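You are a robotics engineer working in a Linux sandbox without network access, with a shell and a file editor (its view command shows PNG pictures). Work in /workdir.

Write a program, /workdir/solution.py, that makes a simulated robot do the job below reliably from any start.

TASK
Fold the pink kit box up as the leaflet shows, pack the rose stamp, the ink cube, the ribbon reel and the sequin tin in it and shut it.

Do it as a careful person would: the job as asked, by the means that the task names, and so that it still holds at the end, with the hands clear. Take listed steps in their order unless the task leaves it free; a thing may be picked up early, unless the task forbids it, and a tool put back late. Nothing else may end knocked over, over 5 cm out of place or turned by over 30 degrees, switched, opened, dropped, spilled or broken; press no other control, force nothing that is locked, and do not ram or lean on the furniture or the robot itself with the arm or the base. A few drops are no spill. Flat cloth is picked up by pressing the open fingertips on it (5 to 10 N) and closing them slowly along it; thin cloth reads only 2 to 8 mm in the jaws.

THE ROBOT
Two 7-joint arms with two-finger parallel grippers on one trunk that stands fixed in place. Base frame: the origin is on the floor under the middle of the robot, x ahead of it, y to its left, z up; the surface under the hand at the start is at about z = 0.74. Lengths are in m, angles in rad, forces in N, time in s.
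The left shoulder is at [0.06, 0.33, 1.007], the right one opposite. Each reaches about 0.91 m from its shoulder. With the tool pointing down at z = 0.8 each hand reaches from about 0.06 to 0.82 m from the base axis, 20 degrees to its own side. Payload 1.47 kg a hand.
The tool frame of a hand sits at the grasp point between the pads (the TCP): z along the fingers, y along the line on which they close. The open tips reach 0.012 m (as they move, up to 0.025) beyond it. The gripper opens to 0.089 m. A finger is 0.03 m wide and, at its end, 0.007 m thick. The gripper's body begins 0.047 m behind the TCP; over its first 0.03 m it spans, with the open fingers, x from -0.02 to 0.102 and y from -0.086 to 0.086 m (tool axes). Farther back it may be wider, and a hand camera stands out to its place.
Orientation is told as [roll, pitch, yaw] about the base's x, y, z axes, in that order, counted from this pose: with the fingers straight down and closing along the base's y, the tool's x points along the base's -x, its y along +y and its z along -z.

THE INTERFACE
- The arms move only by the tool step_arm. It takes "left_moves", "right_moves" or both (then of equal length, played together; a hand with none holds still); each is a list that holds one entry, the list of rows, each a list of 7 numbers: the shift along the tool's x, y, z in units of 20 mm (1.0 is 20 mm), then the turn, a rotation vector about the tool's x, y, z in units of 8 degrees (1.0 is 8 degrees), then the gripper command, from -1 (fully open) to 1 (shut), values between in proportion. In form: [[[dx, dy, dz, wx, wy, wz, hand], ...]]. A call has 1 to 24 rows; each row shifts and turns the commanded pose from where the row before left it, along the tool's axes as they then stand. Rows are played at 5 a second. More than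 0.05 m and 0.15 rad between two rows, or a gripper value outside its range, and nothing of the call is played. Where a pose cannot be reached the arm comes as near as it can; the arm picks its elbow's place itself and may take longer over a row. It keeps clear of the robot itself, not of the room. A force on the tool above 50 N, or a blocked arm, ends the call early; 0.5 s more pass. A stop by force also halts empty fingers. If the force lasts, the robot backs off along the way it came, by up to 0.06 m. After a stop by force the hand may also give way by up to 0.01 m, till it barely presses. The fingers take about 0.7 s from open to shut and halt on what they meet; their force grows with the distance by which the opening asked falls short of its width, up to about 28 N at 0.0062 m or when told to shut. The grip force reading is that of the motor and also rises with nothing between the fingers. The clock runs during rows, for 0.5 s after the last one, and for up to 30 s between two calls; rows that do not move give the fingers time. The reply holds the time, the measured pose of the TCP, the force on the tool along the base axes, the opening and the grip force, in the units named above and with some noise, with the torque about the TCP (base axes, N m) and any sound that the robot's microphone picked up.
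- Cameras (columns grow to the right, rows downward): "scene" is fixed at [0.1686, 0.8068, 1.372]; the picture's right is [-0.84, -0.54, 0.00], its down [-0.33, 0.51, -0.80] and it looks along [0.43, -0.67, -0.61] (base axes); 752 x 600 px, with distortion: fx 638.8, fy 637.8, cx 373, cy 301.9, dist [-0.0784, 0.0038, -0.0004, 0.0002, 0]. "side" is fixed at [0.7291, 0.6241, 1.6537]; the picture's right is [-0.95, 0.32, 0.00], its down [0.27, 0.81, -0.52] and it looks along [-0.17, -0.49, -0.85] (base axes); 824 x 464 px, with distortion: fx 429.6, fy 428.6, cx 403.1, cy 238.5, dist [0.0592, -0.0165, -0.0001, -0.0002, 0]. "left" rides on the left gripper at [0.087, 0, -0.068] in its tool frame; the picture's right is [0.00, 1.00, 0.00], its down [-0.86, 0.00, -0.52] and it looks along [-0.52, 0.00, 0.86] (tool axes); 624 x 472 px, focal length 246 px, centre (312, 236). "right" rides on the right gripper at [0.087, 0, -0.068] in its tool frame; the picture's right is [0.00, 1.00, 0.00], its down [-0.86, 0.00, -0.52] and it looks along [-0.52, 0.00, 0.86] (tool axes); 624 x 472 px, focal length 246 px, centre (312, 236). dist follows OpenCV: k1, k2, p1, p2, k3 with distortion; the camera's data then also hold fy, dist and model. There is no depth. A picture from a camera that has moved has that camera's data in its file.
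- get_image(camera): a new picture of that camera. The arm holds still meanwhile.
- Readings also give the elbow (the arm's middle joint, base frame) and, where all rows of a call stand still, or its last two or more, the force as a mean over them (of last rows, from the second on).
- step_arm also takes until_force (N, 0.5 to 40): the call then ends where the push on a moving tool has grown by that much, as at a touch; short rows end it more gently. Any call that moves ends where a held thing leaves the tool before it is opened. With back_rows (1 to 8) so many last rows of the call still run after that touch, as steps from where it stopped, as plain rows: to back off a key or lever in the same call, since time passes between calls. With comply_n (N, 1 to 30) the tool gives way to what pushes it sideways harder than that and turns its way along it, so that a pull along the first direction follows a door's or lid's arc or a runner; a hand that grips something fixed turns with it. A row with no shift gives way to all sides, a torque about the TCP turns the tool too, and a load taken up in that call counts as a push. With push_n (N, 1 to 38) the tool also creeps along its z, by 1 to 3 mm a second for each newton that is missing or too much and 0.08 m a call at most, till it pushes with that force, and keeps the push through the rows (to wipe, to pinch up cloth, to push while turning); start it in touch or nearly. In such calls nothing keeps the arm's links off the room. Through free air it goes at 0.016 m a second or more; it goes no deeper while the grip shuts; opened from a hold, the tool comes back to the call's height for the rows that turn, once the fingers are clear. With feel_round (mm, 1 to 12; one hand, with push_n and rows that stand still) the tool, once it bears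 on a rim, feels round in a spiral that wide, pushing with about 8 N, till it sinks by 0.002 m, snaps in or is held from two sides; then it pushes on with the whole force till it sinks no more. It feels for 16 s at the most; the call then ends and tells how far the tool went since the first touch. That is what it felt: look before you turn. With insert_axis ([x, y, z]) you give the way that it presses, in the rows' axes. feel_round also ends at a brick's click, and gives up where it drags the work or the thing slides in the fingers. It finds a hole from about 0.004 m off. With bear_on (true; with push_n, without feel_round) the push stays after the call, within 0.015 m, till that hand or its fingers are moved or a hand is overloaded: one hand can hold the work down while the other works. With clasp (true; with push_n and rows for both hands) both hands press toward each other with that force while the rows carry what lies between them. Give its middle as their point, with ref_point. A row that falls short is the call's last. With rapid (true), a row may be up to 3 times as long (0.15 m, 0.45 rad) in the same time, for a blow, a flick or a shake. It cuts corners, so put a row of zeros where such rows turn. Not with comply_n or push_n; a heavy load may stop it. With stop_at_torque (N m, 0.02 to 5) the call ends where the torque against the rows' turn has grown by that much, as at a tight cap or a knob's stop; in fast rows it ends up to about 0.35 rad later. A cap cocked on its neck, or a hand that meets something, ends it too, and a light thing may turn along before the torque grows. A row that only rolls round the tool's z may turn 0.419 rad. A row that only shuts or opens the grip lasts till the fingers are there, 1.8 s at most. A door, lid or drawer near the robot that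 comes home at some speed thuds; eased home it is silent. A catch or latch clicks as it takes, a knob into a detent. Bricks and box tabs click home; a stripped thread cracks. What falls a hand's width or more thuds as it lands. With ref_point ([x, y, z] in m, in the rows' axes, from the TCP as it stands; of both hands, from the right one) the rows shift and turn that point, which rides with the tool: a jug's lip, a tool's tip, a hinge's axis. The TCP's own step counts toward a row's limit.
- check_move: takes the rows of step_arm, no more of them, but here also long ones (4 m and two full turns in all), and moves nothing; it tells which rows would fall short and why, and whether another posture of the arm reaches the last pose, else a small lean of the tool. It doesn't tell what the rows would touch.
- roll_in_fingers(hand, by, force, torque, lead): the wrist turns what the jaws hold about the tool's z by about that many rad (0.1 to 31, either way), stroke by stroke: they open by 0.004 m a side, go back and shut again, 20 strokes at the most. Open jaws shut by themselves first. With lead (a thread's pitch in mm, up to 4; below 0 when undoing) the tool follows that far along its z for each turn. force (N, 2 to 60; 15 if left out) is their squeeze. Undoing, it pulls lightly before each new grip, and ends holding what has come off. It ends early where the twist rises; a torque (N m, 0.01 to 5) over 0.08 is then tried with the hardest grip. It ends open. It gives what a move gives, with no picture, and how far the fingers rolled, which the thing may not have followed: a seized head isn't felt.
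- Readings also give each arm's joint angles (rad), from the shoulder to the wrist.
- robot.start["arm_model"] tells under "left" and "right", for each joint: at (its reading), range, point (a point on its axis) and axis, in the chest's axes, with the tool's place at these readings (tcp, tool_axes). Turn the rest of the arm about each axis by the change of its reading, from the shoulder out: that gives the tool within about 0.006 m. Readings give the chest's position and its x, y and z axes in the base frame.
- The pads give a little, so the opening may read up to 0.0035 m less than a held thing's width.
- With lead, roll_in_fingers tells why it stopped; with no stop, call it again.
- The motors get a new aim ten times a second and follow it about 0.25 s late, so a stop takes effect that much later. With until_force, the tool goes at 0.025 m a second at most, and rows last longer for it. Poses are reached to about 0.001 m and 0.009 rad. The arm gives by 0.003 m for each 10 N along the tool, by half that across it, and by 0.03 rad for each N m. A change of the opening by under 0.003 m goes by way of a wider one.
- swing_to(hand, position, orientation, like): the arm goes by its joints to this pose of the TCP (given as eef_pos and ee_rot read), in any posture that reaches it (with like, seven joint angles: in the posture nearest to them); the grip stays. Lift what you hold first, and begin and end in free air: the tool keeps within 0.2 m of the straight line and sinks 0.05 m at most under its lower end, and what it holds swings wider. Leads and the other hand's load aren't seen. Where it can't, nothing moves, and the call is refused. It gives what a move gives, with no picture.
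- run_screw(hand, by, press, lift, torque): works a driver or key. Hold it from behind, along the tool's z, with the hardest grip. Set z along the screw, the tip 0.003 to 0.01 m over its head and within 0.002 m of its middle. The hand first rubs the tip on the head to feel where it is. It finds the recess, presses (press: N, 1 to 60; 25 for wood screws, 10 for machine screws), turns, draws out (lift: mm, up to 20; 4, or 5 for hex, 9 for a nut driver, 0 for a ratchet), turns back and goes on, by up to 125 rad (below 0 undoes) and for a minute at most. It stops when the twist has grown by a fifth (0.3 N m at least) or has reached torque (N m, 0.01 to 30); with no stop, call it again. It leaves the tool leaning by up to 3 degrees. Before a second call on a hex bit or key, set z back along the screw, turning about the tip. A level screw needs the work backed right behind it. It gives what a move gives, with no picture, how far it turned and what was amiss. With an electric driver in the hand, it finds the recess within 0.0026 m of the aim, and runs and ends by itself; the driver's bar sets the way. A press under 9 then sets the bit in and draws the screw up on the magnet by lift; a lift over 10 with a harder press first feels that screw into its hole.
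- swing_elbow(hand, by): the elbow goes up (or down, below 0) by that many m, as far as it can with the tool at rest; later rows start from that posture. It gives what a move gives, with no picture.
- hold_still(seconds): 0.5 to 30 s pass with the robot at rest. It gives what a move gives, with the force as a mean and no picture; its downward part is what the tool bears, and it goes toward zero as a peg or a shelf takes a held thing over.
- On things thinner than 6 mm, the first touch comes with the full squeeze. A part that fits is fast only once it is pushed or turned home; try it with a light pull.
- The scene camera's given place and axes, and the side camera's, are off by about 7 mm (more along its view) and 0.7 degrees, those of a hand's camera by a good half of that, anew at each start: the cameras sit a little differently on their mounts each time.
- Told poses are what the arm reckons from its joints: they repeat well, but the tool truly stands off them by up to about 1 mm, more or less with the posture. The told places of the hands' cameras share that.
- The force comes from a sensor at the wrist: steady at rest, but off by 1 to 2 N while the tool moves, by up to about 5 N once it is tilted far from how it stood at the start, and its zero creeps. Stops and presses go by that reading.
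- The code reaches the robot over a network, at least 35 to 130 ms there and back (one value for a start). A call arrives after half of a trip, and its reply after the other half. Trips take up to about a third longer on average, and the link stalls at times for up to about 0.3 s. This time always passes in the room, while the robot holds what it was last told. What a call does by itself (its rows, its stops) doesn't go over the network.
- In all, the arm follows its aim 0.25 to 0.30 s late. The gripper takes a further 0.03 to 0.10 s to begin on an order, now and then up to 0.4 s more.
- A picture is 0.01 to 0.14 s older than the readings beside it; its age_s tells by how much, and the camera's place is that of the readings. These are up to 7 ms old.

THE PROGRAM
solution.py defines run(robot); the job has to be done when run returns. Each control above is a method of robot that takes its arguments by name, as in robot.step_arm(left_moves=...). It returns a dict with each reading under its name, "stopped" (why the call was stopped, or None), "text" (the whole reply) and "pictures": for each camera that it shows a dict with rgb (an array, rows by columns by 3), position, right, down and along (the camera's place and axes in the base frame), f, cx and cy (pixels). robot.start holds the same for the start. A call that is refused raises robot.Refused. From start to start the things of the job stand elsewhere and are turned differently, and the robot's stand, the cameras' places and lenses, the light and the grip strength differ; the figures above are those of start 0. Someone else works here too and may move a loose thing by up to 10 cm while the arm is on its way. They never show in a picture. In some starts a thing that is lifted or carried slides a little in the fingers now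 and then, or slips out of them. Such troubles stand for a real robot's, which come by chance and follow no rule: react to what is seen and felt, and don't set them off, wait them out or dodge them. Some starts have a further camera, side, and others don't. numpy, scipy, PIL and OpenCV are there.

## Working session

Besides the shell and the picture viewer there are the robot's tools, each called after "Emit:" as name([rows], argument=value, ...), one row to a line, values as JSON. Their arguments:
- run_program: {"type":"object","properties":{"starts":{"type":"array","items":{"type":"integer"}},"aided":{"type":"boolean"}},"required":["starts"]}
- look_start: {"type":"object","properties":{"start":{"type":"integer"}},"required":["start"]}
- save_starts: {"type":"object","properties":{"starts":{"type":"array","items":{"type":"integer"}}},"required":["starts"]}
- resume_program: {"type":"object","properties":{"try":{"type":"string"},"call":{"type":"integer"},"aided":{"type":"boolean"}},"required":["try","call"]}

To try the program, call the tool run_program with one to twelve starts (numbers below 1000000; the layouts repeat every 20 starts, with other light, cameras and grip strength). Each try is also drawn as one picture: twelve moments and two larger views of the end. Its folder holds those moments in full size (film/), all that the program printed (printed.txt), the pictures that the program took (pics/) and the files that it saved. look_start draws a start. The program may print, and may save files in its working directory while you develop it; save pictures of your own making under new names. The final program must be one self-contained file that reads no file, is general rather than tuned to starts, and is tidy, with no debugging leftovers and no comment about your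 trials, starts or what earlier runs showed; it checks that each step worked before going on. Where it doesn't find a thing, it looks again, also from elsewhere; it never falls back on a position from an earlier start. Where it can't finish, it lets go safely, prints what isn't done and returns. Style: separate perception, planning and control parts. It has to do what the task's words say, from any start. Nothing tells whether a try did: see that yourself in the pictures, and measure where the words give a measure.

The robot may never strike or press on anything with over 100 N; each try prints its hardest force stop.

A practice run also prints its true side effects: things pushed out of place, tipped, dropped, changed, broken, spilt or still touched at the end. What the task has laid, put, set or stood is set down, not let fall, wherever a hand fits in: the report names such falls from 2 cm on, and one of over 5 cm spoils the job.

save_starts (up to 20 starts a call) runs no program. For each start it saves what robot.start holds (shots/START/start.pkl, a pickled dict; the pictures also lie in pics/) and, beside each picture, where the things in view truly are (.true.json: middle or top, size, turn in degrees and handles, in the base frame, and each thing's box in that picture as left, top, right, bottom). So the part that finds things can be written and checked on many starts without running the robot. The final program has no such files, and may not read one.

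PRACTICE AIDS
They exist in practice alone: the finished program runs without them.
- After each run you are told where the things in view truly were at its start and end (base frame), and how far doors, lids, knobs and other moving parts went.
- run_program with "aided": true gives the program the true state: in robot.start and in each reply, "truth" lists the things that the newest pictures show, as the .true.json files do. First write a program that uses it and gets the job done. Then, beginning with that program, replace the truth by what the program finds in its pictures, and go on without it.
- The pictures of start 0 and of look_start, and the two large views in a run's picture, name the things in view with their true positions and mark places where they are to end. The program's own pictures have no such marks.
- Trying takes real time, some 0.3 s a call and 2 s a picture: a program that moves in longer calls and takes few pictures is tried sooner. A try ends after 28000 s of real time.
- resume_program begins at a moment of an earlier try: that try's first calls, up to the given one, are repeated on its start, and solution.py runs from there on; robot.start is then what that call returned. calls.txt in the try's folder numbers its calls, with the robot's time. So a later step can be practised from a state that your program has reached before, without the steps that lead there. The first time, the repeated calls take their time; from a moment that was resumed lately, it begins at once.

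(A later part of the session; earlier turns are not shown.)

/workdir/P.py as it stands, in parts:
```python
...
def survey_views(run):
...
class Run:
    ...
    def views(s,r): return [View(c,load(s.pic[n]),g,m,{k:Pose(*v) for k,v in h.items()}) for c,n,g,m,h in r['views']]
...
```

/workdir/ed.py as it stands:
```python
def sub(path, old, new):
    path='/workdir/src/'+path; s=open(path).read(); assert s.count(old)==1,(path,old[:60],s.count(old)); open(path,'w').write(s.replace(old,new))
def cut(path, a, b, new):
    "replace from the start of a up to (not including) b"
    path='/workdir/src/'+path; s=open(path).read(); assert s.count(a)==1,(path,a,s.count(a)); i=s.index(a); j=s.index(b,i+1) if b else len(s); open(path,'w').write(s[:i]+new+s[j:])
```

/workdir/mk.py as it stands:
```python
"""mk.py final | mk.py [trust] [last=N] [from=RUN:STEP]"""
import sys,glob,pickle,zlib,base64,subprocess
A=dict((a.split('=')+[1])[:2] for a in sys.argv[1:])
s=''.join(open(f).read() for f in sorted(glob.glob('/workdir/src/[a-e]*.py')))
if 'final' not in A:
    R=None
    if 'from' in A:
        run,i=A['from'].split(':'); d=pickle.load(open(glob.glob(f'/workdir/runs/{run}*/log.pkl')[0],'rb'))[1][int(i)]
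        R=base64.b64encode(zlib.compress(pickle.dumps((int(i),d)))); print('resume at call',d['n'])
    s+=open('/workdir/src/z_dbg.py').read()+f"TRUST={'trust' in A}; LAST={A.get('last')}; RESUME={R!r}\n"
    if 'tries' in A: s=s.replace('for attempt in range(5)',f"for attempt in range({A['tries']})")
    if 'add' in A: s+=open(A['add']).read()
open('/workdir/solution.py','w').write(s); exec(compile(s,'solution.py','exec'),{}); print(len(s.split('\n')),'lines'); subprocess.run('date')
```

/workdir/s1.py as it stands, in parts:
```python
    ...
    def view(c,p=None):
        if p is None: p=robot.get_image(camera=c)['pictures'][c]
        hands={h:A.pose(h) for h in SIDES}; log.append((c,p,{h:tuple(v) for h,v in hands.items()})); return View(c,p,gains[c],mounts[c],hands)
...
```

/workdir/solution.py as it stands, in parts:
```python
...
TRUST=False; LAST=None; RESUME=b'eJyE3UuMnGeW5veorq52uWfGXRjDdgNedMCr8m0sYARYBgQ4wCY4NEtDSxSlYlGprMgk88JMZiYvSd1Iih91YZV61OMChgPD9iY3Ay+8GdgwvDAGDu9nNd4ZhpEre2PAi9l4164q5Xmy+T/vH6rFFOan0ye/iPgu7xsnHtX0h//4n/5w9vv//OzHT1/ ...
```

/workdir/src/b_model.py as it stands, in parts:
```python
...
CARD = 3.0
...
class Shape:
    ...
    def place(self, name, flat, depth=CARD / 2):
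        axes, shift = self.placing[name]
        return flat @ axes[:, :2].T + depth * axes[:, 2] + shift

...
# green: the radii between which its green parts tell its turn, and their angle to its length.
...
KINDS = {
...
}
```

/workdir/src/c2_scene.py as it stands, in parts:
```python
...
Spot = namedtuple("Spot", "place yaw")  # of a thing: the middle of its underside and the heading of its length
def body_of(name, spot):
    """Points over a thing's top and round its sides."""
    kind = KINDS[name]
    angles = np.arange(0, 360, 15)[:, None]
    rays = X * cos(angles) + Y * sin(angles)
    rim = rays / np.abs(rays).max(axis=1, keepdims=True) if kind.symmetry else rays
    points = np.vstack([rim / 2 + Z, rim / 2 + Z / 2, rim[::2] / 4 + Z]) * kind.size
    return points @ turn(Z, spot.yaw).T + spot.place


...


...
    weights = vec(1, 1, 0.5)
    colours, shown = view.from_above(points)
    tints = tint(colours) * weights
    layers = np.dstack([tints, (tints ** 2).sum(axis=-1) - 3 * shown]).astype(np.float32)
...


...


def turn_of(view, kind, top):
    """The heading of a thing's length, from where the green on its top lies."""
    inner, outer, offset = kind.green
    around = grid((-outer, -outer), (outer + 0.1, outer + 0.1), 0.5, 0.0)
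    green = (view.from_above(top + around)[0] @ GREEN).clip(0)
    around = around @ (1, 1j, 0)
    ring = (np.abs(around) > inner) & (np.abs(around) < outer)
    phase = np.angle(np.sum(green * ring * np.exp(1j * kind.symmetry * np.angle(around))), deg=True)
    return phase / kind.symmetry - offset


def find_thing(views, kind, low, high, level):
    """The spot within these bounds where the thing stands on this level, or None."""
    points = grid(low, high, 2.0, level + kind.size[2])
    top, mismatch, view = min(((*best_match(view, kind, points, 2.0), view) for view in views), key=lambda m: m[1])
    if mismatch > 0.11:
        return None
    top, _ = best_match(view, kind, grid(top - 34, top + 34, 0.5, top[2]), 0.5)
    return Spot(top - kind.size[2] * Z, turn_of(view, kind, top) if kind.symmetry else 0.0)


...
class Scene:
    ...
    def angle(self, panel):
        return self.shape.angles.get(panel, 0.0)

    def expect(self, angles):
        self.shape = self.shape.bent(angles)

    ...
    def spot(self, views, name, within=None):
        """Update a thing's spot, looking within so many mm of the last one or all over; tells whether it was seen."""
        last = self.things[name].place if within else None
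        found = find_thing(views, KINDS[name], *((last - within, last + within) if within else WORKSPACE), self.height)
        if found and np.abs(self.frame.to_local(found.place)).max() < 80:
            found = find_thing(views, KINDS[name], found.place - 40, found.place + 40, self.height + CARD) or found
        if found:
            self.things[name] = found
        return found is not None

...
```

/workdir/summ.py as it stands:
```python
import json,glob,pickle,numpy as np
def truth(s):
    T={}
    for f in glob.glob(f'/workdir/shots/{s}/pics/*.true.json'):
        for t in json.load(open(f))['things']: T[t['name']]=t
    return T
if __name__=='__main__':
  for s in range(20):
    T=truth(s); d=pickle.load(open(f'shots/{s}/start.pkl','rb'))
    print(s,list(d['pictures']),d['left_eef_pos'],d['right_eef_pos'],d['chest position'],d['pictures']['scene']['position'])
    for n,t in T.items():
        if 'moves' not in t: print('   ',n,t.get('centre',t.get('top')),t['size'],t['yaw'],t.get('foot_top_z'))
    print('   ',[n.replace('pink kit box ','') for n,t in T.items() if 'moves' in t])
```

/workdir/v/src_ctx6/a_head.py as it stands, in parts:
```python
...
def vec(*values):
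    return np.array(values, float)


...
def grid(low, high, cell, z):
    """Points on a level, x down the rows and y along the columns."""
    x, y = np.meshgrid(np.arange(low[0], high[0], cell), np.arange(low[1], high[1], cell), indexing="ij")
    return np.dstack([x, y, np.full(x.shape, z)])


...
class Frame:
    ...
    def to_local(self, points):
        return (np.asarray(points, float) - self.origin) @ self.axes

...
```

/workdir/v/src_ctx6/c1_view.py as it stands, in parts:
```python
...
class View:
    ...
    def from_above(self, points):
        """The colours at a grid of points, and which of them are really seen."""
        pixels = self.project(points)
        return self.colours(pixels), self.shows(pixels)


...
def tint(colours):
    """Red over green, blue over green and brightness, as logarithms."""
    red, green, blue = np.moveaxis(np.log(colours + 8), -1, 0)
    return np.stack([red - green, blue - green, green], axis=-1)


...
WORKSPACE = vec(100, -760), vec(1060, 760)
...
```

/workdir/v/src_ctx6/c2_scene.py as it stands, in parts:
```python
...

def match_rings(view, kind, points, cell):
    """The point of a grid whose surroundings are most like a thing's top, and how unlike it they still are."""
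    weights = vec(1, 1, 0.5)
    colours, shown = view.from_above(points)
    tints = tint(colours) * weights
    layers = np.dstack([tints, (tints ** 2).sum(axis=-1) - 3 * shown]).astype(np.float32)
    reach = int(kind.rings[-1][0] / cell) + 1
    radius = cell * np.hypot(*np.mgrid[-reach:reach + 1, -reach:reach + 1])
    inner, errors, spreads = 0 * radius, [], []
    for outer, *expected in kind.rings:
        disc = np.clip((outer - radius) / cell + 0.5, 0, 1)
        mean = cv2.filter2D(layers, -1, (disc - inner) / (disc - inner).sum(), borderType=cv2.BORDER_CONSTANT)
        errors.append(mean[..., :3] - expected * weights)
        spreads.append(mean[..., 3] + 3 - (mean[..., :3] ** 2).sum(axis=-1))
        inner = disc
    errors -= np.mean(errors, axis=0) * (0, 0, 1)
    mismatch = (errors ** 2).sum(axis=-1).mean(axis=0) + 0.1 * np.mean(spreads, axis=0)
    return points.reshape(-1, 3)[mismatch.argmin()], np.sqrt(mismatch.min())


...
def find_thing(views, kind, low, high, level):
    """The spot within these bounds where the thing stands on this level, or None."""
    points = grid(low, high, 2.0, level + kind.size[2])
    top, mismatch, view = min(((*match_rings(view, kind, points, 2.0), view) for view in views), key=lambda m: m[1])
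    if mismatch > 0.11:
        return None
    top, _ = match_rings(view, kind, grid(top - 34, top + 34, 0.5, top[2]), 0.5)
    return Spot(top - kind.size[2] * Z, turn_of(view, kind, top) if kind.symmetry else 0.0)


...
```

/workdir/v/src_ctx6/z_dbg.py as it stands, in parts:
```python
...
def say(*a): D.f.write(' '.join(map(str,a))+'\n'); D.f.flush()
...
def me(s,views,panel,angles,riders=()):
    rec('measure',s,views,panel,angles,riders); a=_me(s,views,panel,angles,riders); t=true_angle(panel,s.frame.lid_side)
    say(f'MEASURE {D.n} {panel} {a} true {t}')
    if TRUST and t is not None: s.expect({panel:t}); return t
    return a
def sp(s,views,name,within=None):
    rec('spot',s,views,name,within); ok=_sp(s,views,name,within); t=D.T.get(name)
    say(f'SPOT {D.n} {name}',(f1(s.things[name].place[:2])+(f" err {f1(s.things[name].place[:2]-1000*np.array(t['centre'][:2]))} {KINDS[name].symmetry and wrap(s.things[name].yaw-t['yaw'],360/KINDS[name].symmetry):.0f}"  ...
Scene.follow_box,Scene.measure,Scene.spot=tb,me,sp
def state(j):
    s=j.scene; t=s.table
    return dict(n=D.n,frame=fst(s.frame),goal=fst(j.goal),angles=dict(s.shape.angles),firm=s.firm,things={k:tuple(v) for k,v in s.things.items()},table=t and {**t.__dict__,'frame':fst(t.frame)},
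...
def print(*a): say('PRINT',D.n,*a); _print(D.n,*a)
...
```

View /workdir/v/a.png

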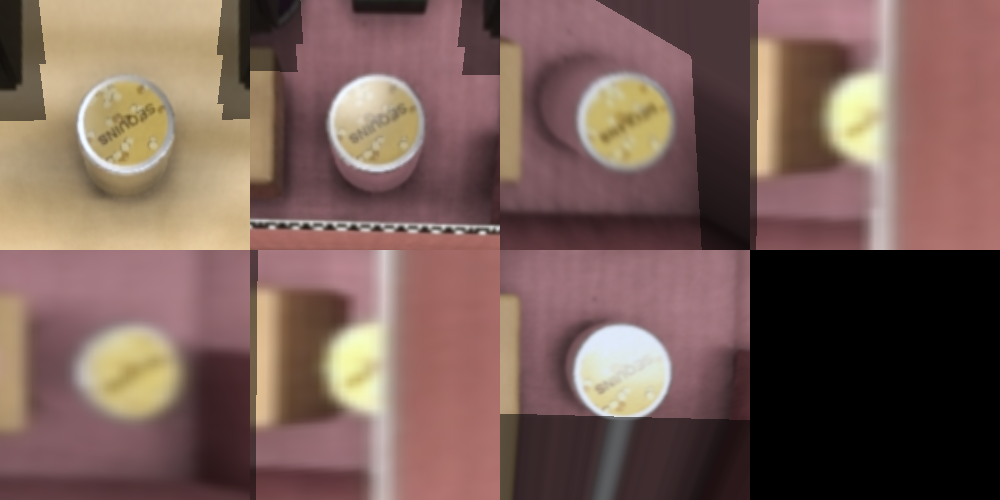

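```bash
cd /workdir && cat ed.py && cat > v/ed1.py <<'EOF'
from ed import *
cut('c2_scene.py','def match_rings','def turn_of','''def roundness(tints, offsets, band, cell):
    """For each point of a grid, how well the edges within a band round it run in circles, up to 1."""
    down, right = np.gradient(cv2.GaussianBlur(tints, (0, 0), 1 / cell), cell, axis=(0, 1))
    edges = ((down + 1j * right) ** 2).sum(axis=-1)
    edges /= np.abs(edges) + 0.006 ** 2
    circles = band * np.exp(2j * np.angle(offsets)) / band.sum()
    return sum(cv2.filter2D(part(edges).astype(np.float32), -1, part(circles).astype(np.float32)) for part in (np.real, np.imag))


def unlikeness(view, kind, points, cell):
    """For each point of a grid, how unlike a thing's top its surroundings are."""
    weights = vec(1, 1, 0.5)
    colours, shown = view.from_above(points)
    tints = tint(colours) * weights
    layers = np.dstack([tints, (tints ** 2).sum(axis=-1) - 3 * shown]).astype(np.float32)
    reach = int(kind.rings[-1][0] / cell) + 2
    offsets = cell * grid((-reach, -reach), (reach + 1, reach + 1), 1, 0) @ (1, 1j, 0)
    discs = [np.clip((ring[0] - np.abs(offsets)) / cell + 0.5, 0, 1) for ring in kind.rings]
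    bands = np.diff(discs, axis=0, prepend=0)
    means = np.array([cv2.filter2D(layers, -1, band / band.sum(), borderType=cv2.BORDER_CONSTANT) for band in bands])
    spread = (means[..., 3] + 3 - (means[..., :3] ** 2).sum(axis=-1)).mean(axis=0)
    mismatch = np.inf
    for glare in np.arange(0, kind.gloss + 0.01, 0.25):
        errors = means[..., :3] - (1 - glare) * weights * np.array(kind.rings)[:, None, None, 1:]
        errors -= errors.mean(axis=0) * Z
        mismatch = np.minimum(mismatch, (errors ** 2).sum(axis=-1).mean(axis=0) + (0.04 * glare) ** 2)
    if not kind.symmetry:
        mismatch += (0.2 * (1 - roundness(tints, offsets, bands[-1], cell))) ** 2
    return np.sqrt(mismatch + 0.1 * spread)


def best_match(view, kind, points, cell):
    scores = unlikeness(view, kind, points, cell)
    return points.reshape(-1, 3)[scores.argmin()], scores.min()


''')
sub('c2_scene.py','match_rings(view, kind, points, 2.0)','best_match(view, kind, points, 2.0)')
sub('c2_scene.py','match_rings(view, kind, grid','best_match(view, kind, grid')
cut('b_model.py','Kind = namedtuple','\n}\n','''# gloss: how far glare may wash its colours out.
Kind = namedtuple("Kind", "size symmetry rings green gloss corner")
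KINDS = {
    "rose stamp": Kind(vec(56, 44, 22), 2, [(10.5, 0.32, 0.07, 0), (20, 0.17, -0.28, 0.05)], (11, 18, 0), 0.25, (33, -27)),
    "ink cube": Kind(vec(34, 34, 21), 4, [(9, -0.40, -0.24, 0), (18, -0.48, -0.29, -0.1)], (15, 24, 45), 0.5, (-39, 36)),
    "ribbon reel": Kind(vec(50, 50, 20), 0, [(18, 0.28, 0.47, 0), (25, 0.04, 0.04, 0.6)], None, 0.5, (-39, -24)),
    "sequin tin": Kind(vec(41, 41, 22), 0, [(17.5, 0.09, -0.42, 0), (21, 0.08, -0.14, -0.1)], None, 1.0, (36, 33)),''')
EOF
cp -r src v/src_ctx6; ./py v/ed1.py; tail -14 src/b_model.py
cat > v/ev.py <<'EOF'
from P import *
def ev(V,name,t,z,lo=None,hi=None):
    k=KINDS[name]; pts=grid(*(WORKSPACE if lo is None else (lo,hi)),2.0,z+k.size[2]); d=np.hypot(*(pts-t)[...,:2].transpose(2,0,1))
    S=[unlikeness(v,k,pts,2.0) for v in V]
    tr=sorted(s[d<10].min(initial=9) for s in S); M=np.min(S,0); M[d<35]=9
    return f"{name[:6]} {tr[0]:.3f}/{tr[min(1,len(tr)-1)]:.3f} F{M.min():.3f}"+(f"@{(pts.reshape(-1,3)[M.argmin()])[:2].round()}" if M.min()<.13 else '')
if __name__=='__main__':
  for s in (25,29,30,37):
    V,f,q=survey_views(f'043_start{s}'); T=truth(s%20)
    print(s,*[ev(V[2:10],n,1000*np.array(T[n]['centre']),f.origin[2]) for n in KINDS],sep=' | ')
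  for run in ('044_start45','044_start47','045'):
    R=Run(run)
    for r in R.log:
        if r['kind']=='spot':
            n,w=r['args']; t=1000*np.array(r['T'][n]['centre']); z=r['frame'][0][2]+3*(np.abs(t-r['frame'][0])[:2].max()<80)
            if r['n']>415: continue
            print(run,r['n'],ev(R.views(r),n,t,z,*((t-w,t+w) if w else ())))
EOF
time ./py v/ev.py
```

```text
def sub(path, old, new):
    path='/workdir/src/'+path; s=open(path).read(); assert s.count(old)==1,(path,old[:60],s.count(old)); open(path,'w').write(s.replace(old,new))
def cut(path, a, b, new):
    "replace from the start of a up to (not including) b"
    path='/workdir/src/'+path; s=open(path).read(); assert s.count(a)==1,(path,a,s.count(a)); i=s.index(a); j=s.index(b,i+1) if b else len(s); open(path,'w').write(s[:i]+new+s[j:])


# rings: the look of a thing's top from its middle outward, as outer radius, red and blue over green, and brightness (logs).
# green: the radii between which its green parts tell its turn, and their angle to its length.
# gloss: how far glare may wash its colours out.
Kind = namedtuple("Kind", "size symmetry rings green gloss corner")
KINDS = {
    "rose stamp": Kind(vec(56, 44, 22), 2, [(10.5, 0.32, 0.07, 0), (20, 0.17, -0.28, 0.05)], (11, 18, 0), 0.25, (33, -27)),
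    "ink cube": Kind(vec(34, 34, 21), 4, [(9, -0.40, -0.24, 0), (18, -0.48, -0.29, -0.1)], (15, 24, 45), 0.5, (-39, 36)),
    "ribbon reel": Kind(vec(50, 50, 20), 0, [(18, 0.28, 0.47, 0), (25, 0.04, 0.04, 0.6)], None, 0.5, (-39, -24)),
    "sequin tin": Kind(vec(41, 41, 22), 0, [(17.5, 0.09, -0.42, 0), (21, 0.08, -0.14, -0.1)], None, 1.0, (36, 33)),
}


25 | rose s 0.055/0.579 F0.096@[634. 102.] | ink cu 0.063/0.063 F0.233 | ribbon 0.379/0.625 F0.150 | sequin 0.055/0.057 F0.122@[286. 240.]
29 | rose s 0.424/0.558 F0.102@[488. 360.] | ink cu 0.124/0.133 F0.218 | ribbon 0.055/0.124 F0.199 | sequin 0.053/0.582 F0.112@[388. 256.]
30 | rose s 0.550/0.574 F0.101@[570. 266.] | ink cu 0.056/0.063 F0.238 | ribbon 0.066/0.551 F0.223 | sequin 0.106/0.575 F0.117@[364. 240.]
37 | rose s 0.039/0.359 F0.110@[ 542. -348.] | ink cu 0.051/0.066 F0.260 | ribbon 0.052/0.344 F0.215 | sequin 0.056/0.067 F0.122@[328. 206.]
044_start45 26 rose s 0.040/0.050 F0.106@[624. 108.]
044_start45 26 ink cu 0.048/0.061 F0.245
044_start45 26 ribbon 0.044/0.047 F0.197
044_start45 26 sequin 0.050/0.057 F0.128@[206. 350.]
044_start45 30 rose s 0.578/0.604 F0.227
044_start45 30 ink cu 0.068/0.553 F0.259
044_start45 30 ribbon 0.636/0.704 F0.366
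044_start45 30 sequin 0.058/0.558 F0.178
044_start45 33 ink cu 0.072/0.072 F0.258
044_start45 42 ink cu 0.060/0.060 F0.265
044_start45 46 rose s 0.578/0.608 F0.227
044_start45 46 ink cu 0.077/0.632 F0.261
044_start45 46 ribbon 0.632/0.704 F0.366
044_start45 46 sequin 0.056/0.561 F0.177
044_start45 57 rose s 0.576/0.602 F0.227
044_start45 57 ink cu 0.081/0.636 F0.263
044_start45 57 ribbon 0.635/0.709 F0.361
044_start45 57 sequin 0.075/0.563 F0.170
044_start45 68 rose s 0.577/0.603 F0.227
044_start45 68 ink cu 0.078/0.627 F0.263
044_start45 68 ribbon 0.637/0.705 F0.365
044_start45 68 sequin 0.063/0.561 F0.174
044_start45 79 rose s 0.576/0.603 F0.227
044_start45 79 ink cu 0.077/0.623 F0.262
044_start45 79 ribbon 0.640/0.708 F0.365
044_start45 79 sequin 0.058/0.560 F0.176
044_start45 209 rose s 0.037/0.049 F0.176
044_start45 209 ink cu 0.050/0.059 F0.222
044_start45 209 ribbon 0.047/0.611 F0.243
044_start45 209 sequin 0.073/0.074 F0.170
044_start47 26 rose s 0.038/0.039 F0.105@[668. 268.]
044_start47 26 ink cu 0.044/0.045 F0.238
044_start47 26 ribbon 0.044/0.047 F0.207
044_start47 26 sequin 0.059/0.066 F0.123@[428. 238.]
044_start47 30 rose s 0.040/0.553 F0.110@[ 667. -269.]
044_start47 30 ink cu 0.067/0.551 F0.259
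044_start47 30 ribbon 0.551/0.602 F0.276
044_start47 30 sequin 0.056/0.559 F0.164
044_start47 33 ink cu 0.059/0.059 F0.254
044_start47 42 ink cu 0.058/0.058 F0.258
044_start47 46 rose s 0.040/0.553 F0.110@[ 667. -269.]
044_start47 46 ink cu 0.075/0.552 F0.261
044_start47 46 ribbon 0.551/0.603 F0.275
044_start47 46 sequin 0.056/0.558 F0.162
044_start47 57 rose s 0.040/0.553 F0.112@[ 607. -265.]
044_start47 57 ink cu 0.074/0.552 F0.261
044_start47 57 ribbon 0.551/0.597 F0.398
044_start47 57 sequin 0.056/0.558 F0.163
044_start47 68 rose s 0.040/0.553 F0.113@[ 609. -265.]
044_start47 68 ink cu 0.073/0.552 F0.261
044_start47 68 ribbon 0.551/0.587 F0.397
044_start47 68 sequin 0.058/0.559 F0.163
044_start47 210 rose s 0.041/0.041 F0.143
044_start47 210 ink cu 0.047/0.066 F0.255
044_start47 210 ribbon 0.068/0.070 F0.283
044_start47 210 sequin 0.056/0.198 F0.159
045 329 rose s 0.049/0.049 F0.214
045 342 rose s 0.051/0.051 F0.140
045 346 ink cu 0.060/0.060 F0.195
045 360 ink cu 0.076/0.076 F0.345
045 365 ribbon 0.070/0.070 F0.334
045 378 ribbon 0.066/0.066 F0.298
045 382 sequin 0.076/0.076 F0.190
045 395 sequin 0.114/0.114 F0.199
045 409 rose s 0.052/0.056 F0.115@[537. -51.]
045 409 ink cu 0.073/0.075 F0.261
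045 409 ribbon 0.056/0.067 F0.213
045 409 sequin 0.076/0.109 F0.157
045 409 sequin 0.076/0.108 F0.128@[274. 286.]
045 414 rose s 0.044/0.503 F0.132
045 414 ink cu 0.070/0.200 F0.225
045 414 ribbon 0.064/0.436 F0.210
045 414 sequin 0.141/0.179 F0.196
real	1m33.532s
user	1m33.770s
sys	0m2.694s
```

```bash
cd /workdir && cat > v/ed1.py <<'EOF'
from ed import *
sub('b_model.py','(11, 18, 0), 0.25,','(11, 18, 0), 0.0, 0.10,')
sub('b_model.py','(15, 24, 45), 0.5,','(15, 24, 45), 0.5, 0.16,')
sub('b_model.py','(25, 0.04, 0.04, 0.6)], None, 0.5,','(24.5, 0.04, 0.04, 0.6)], None, 0.5, 0.16,')
sub('b_model.py','(21, 0.08, -0.14, -0.1)], None, 1.0,','(20.5, 0.08, -0.14, -0.1)], None, 1.0, 0.15,')
sub('b_model.py','gloss corner','gloss limit corner')
sub('b_model.py','wash its colours out.','wash its colours out. limit: how unlike that look it may be. corner: its place in the box.')
sub('c2_scene.py','(0.2 * (1 - roundness','(0.3 * (1 - roundness')
EOF
./py v/ed1.py; sed -i 's/V\[2:10\]/V[2:]/' v/ev.py; ./py v/ev.py | grep -v -E ' 0\.[5-7][0-9]+/' | grep -E '\||045| 26 | 209 | 210 | 30 '
```

```text
25 | rose s 0.055/0.602 F0.145 | ink cu 0.063/0.063 F0.205 | ribbon 0.380/0.590 F0.178 | sequin 0.058/0.061 F0.174
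29 | rose s 0.154/0.434 F0.141 | ink cu 0.123/0.124 F0.182 | ribbon 0.055/0.120 F0.249 | sequin 0.049/0.199 F0.150
30 | rose s 0.072/0.550 F0.133 | ink cu 0.056/0.063 F0.237 | ribbon 0.066/0.552 F0.249 | sequin 0.056/0.118 F0.163
37 | rose s 0.039/0.239 F0.143 | ink cu 0.051/0.066 F0.207 | ribbon 0.052/0.354 F0.240 | sequin 0.057/0.070 F0.163
044_start45 26 rose s 0.040/0.050 F0.141
044_start45 26 ink cu 0.048/0.061 F0.245
044_start45 26 ribbon 0.045/0.048 F0.223
044_start45 26 sequin 0.052/0.059 F0.170
044_start45 30 ink cu 0.068/0.553 F0.259
044_start45 30 sequin 0.061/0.562 F0.231
044_start45 209 rose s 0.037/0.049 F0.227
044_start45 209 ink cu 0.050/0.059 F0.222
044_start45 209 ribbon 0.047/0.641 F0.301
044_start45 209 sequin 0.074/0.075 F0.217
044_start47 26 rose s 0.038/0.039 F0.141
044_start47 26 ink cu 0.044/0.045 F0.238
044_start47 26 ribbon 0.045/0.049 F0.248
044_start47 26 sequin 0.062/0.073 F0.164
044_start47 30 rose s 0.040/0.554 F0.143
044_start47 30 ink cu 0.067/0.551 F0.259
044_start47 30 sequin 0.061/0.563 F0.219
044_start47 210 rose s 0.041/0.041 F0.164
044_start47 210 ink cu 0.047/0.066 F0.255
044_start47 210 ribbon 0.066/0.069 F0.351
044_start47 210 sequin 0.056/0.207 F0.226
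045 329 rose s 0.049/0.049 F0.254
045 342 rose s 0.051/0.051 F0.165
045 346 ink cu 0.060/0.060 F0.195
045 360 ink cu 0.076/0.076 F0.345
045 365 ribbon 0.071/0.071 F0.392
045 378 ribbon 0.069/0.069 F0.360
045 382 sequin 0.080/0.080 F0.255
045 395 sequin 0.098/0.098 F0.238
045 409 rose s 0.052/0.060 F0.163
045 409 ink cu 0.073/0.075 F0.261
045 409 ribbon 0.057/0.067 F0.256
045 409 sequin 0.069/0.098 F0.211
045 409 sequin 0.069/0.097 F0.176
045 414 rose s 0.073/0.514 F0.173
045 414 ink cu 0.070/0.200 F0.225
045 414 ribbon 0.064/0.436 F0.254
045 414 sequin 0.135/0.193 F0.218
```

```bash
cd /workdir && cat > v/ed1.py <<'EOF'
from ed import *
sub('b_model.py','(15, 24, 45), 0.5, 0.16,','(15, 24, 45), 0.5, 0.14,')
sub('b_model.py','None, 0.5, 0.16,','None, 0.5, 0.14,')
sub('b_model.py','None, 1.0, 0.15,','None, 1.0, 0.14,')
sub('c2_scene.py','def find_thing(views, kind, low, high, level):','def find_thing(views, kind, low, high, level, leniency=1.3):')
sub('c2_scene.py','mismatch > 0.11','mismatch > leniency * kind.limit')
cut('c2_scene.py','        last = self.things[name].place if within','        if found:\n','''        kind = KINDS[name]
        if within:
            found = find_thing(views, kind, self.things[name].place - within, self.things[name].place + within, self.height)
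        else:
            found = find_thing(views, kind, *WORKSPACE, self.height, leniency=1.0)
        if found and np.abs(self.frame.to_local(found.place)).max() < 80:
            found = find_thing(views, kind, found.place - 40, found.place + 40, self.height + CARD) or found
''')
sub('z_dbg.py',"if TRUST and t is not None: s.expect({panel:t}); return t","if TRUST and t is not None and abs(a-t)>6: say('WRONG'); s.expect({panel:t}); return t")
sub('z_dbg.py',"if ok else 'no'); return ok","""if ok else 'no')
    if TRUST and t and (not ok and len(views)==1 or ok and np.linalg.norm(s.things[name].place[:2]-1000*np.array(t['centre'][:2]))>15):
        say('WRONG'); s.things[name]=Spot(vec(*1000*np.array(t['centre'][:2]),s.height),t['yaw']); return True
    return ok""")
EOF
./py v/ed1.py; ./py mk.py tries=1 from=045:19
```

```text
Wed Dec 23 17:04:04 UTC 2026
resume at call 409
1666 lines
```

Emit:
resume_program(try="045_start45", call=409, aided=true)

```text
start 45: the program ran to its end; ended at 895 s after 38 calls; force stops 0; side effects: none; picture: runs/046_start45/film.png
truly, at the start (base frame, m): pink kit box middle [0.435, -0.121, 0.741], turned -25.0 degrees; rose stamp middle [0.609, -0.454, 0.751], turned 131.0 degrees; pink kit box inside top [0.435, -0.119, 0.743], turned -25.0 degrees; ink cube middle [0.354, 0.136, 0.75], turned 129.0 degrees; ribbon reel middle [0.752, -0.273, 0.75], turned -61.0 degrees; sequin tin middle [0.516, 0.325, 0.751], turned -57.0 degrees; pink kit box left lid wing middle [0.439, 0.128, 0.741], turned to 0.0 degrees (shut 90.0, open 0.0); pink kit box lid middle [0.528, 0.083, 0.741], turned to 0.0 degrees (shut 90.0, open 0.0); pink kit box left back ear middle [0.383, 0.029, 0.741], turned to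 0.0 degrees (shut 90.0, open 0.0); pink kit box lid flap middle [0.571, 0.179, 0.741], turned to 0.0 degrees (shut 90.0, open 0.0); pink kit box back wall middle [0.482, -0.016, 0.741], turned to -0.0 degrees (shut 90.0, open 0.0); pink kit box right lid wing middle [0.62, 0.045, 0.741], turned to 0.0 degrees (shut 90.0, open 0.0); pink kit box front wall middle [0.387, -0.225, 0.741], turned to -0.0 degrees (shut 90.0, open 0.0); pink kit box wall top middle [0.375, -0.251, 0.741], turned to -0.0 degrees (shut 90.0, open 0.0); pink kit box inner wall middle [0.363, -0.277, 0.741], turned to 0.0 degrees (shut 90.0, open 0.0); pink kit box right front ear middle [0.487, -0.271, 0.741], turned to -0.0 degrees (shut 90.0, open 0.0)
truly, at the end (base frame, m): pink kit box middle [0.397, -0.079, 0.741], turned -1.0 degrees; rose stamp middle [0.429, -0.11, 0.754], turned 179.0 degrees; ink cube middle [0.355, -0.04, 0.753], turned 89.0 degrees; ribbon reel middle [0.356, -0.105, 0.753], turned -62.0 degrees; sequin tin middle [0.433, -0.046, 0.754], turned -58.0 degrees; pink kit box wall top middle [0.395, -0.165, 0.793], turned to 86.3 degrees (shut 90.0, open 0.0); pink kit box front wall middle [0.395, -0.168, 0.767], turned to 89.4 degrees (shut 90.0, open 0.0); pink kit box lid flap middle [0.396, -0.157, 0.772], turned to 89.1 degrees (shut 90.0, open 0.0); pink kit box inner wall middle [0.395, -0.161, 0.768], turned to 92.9 degrees (shut 90.0, open 0.0); pink kit box left front ear middle [0.34, -0.163, 0.767], turned to 89.6 degrees (shut 90.0, open 0.0); wild rose die middle [0.454, 0.543, 0.776], turned -65.0 degrees; pink kit box lid middle [0.398, -0.073, 0.793], turned to 90.8 degrees (shut 90.0, open 0.0); pink kit box right lid wing middle [0.476, -0.078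, 0.773], turned to 92.7 degrees (shut 90.0, open 0.0); heart die middle [0.529, 0.545, 0.776], turned -117.0 degrees; pink kit box left lid wing middle [0.319, -0.075, 0.773], turned to 93.2 degrees (shut 90.0, open 0.0); pink kit box right side middle [0.482, -0.081, 0.767], turned to 89.2 degrees (shut 90.0, open 0.0)
truly, parts that move: pink kit box left lid wing turns from 90 (shut) to 0 (open) degrees: 0 at the start, 0 to 155.7 on the way, 93.2 at the end; pink kit box lid turns from 90 (shut) to 0 (open) degrees: 0 at the start, -0.3 to 90.8 on the way, 90.8 at the end; pink kit box left back ear turns from 90 (shut) to 0 (open) degrees: 0 at the start, 0 to 90 on the way, 89.5 at the end; pink kit box lid flap turns from 90 (shut) to 0 (open) degrees: 0 at the start, 0 to 117.9 on the way, 89.1 at the end; pink kit box back wall turns from 90 (shut) to 0 (open) degrees: -0 at the start, -0.2 to 90.5 on the way, 89 at the end; pink kit box right lid wing turns from 90 (shut) to 0 (open) degrees: 0 at the start, 0 to 155.1 on the way, 92.7 at the end; pink kit box front wall turns from 90 (shut) to 0 (open) degrees: -0 at the start, -0 to 90.1 on the way, 89.4 at the end; pink kit box wall top turns from 90 (shut) to 0 (open) degrees: -0 at the start, -0.7 to 96.4 on the way, 86.3 at the end
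447 DONE t 895
```

View /workdir/runs/046_start45/film.png

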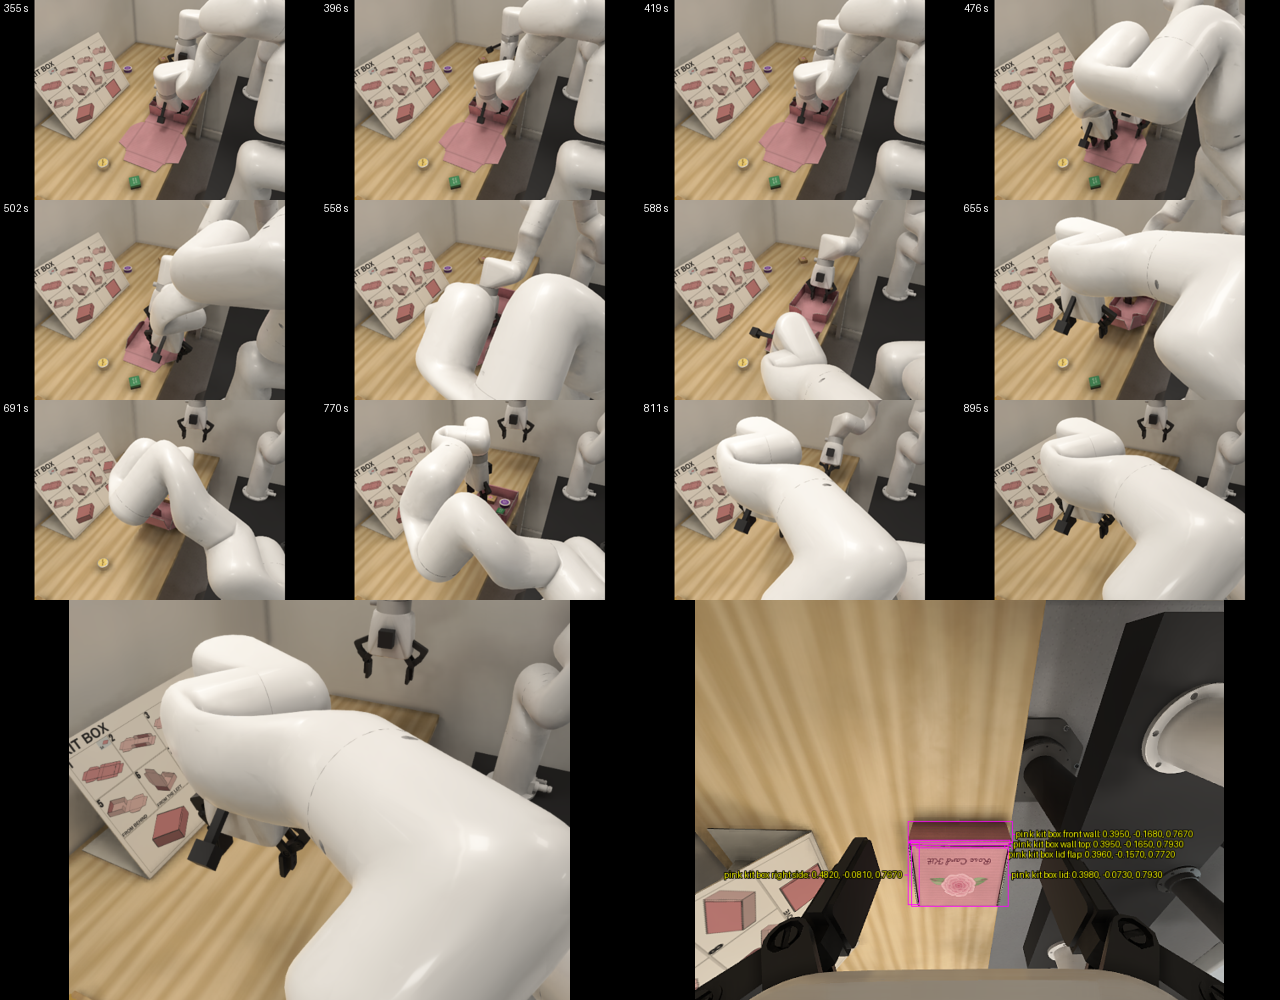

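```bash
cd /workdir && ./lg 046 19 99; ./py mk.py trust tries=2
```

```text
STEP 19 see all four things in the box call 409 t 0
F414 q0.98 err -0.7,-3.1,-0.2 RBE=86
SPOT 414 rose stamp 429.9,-108.4 err -1.1,-3.4 2
SPOT 414 ink cube 357.8,-37.7 err 0.8,-1.7 -0
SPOT 414 ribbon reel 356.7,-101.2 err -0.3,-1.2 0
SPOT 414 sequin tin 431.9,-42.8 err -3.1,-0.8 0
STEP 20 shut the lid call 414 t 804
F419 q0.96 err -1.5,0.0,-0.3 
 420 shut r 0.5,-104.6,32.0 g0.0 F0.4,0.5,0.0  
 421 shut l 2.2,278.3,80.0 g0.0 F-1.0,-1.4,0.1  
 422 shut l 1.2,228.7,143.7 g0.0 F-0.6,-1.0,-0.1  
 423 shut l 0.8,49.3,63.3 g88.9 F-0.2,2.0,0.3 b398,-76,-1 BW=90 LID=67 LBE=90 RBE=90
 424 shut r 0.4,-140.2,83.5 g0.0 F0.6,0.8,0.3 b397,-78,-1 
 425 shut r 0.1,-78.6,60.6 g0.0 F0.5,-1.8,0.3 b398,-77,-1 LID=65 FL=117
 426 shut l 1.4,46.5,61.8 g89.0 F-1.5,3.6,9.3 r 0.3,-82.5,59.4 g0.0 F0.4,-2.9,0.2 b398,-78,-1 LID=70
 427 shut l 0.9,46.3,55.5 g89.0 F-0.1,0.9,3.9 r 0.9,-92.0,60.5 g0.0 F0.4,-1.1,-0.2 b398,-77,-1 BW=88 LID=79 FL=107
 428 shut r 0.6,-114.3,98.4 g0.0 F0.4,0.3,-0.1 b397,-78,-1 FL=94
 429 shut l 0.4,46.2,47.0 g88.9 F-1.2,0.5,2.2 b397,-79,-1 LID=89 FL=91
 430 shut r 0.5,-80.9,62.2 g0.0 F0.4,0.7,0.4  
 431 bear_down r 0.3,-81.1,54.8 g0.0 F1.3,0.5,5.7  
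 432 bear_down r 0.3,-81.1,54.7 g0.0 F-2.1,-0.9,10.9  
 433 bear_down r 0.3,-81.4,54.8 g0.0 F1.8,2.9,8.2  
 434 bear_down r 0.1,-80.8,54.8 g0.0 F-0.5,-0.1,10.5  
 435 shut l 0.8,42.2,45.8 g88.9 F-0.3,1.8,0.6  
 437 shut l 0.3,54.0,56.7 g88.4 F-0.3,-0.5,0.3  LID=91 FL=89
F445 q1.00 err 0.3,1.5,-0.4 
MEASURE 445 lid 91.0 true 90.8
PRINT 447 DONE t 895
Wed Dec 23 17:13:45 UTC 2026
1666 lines
```

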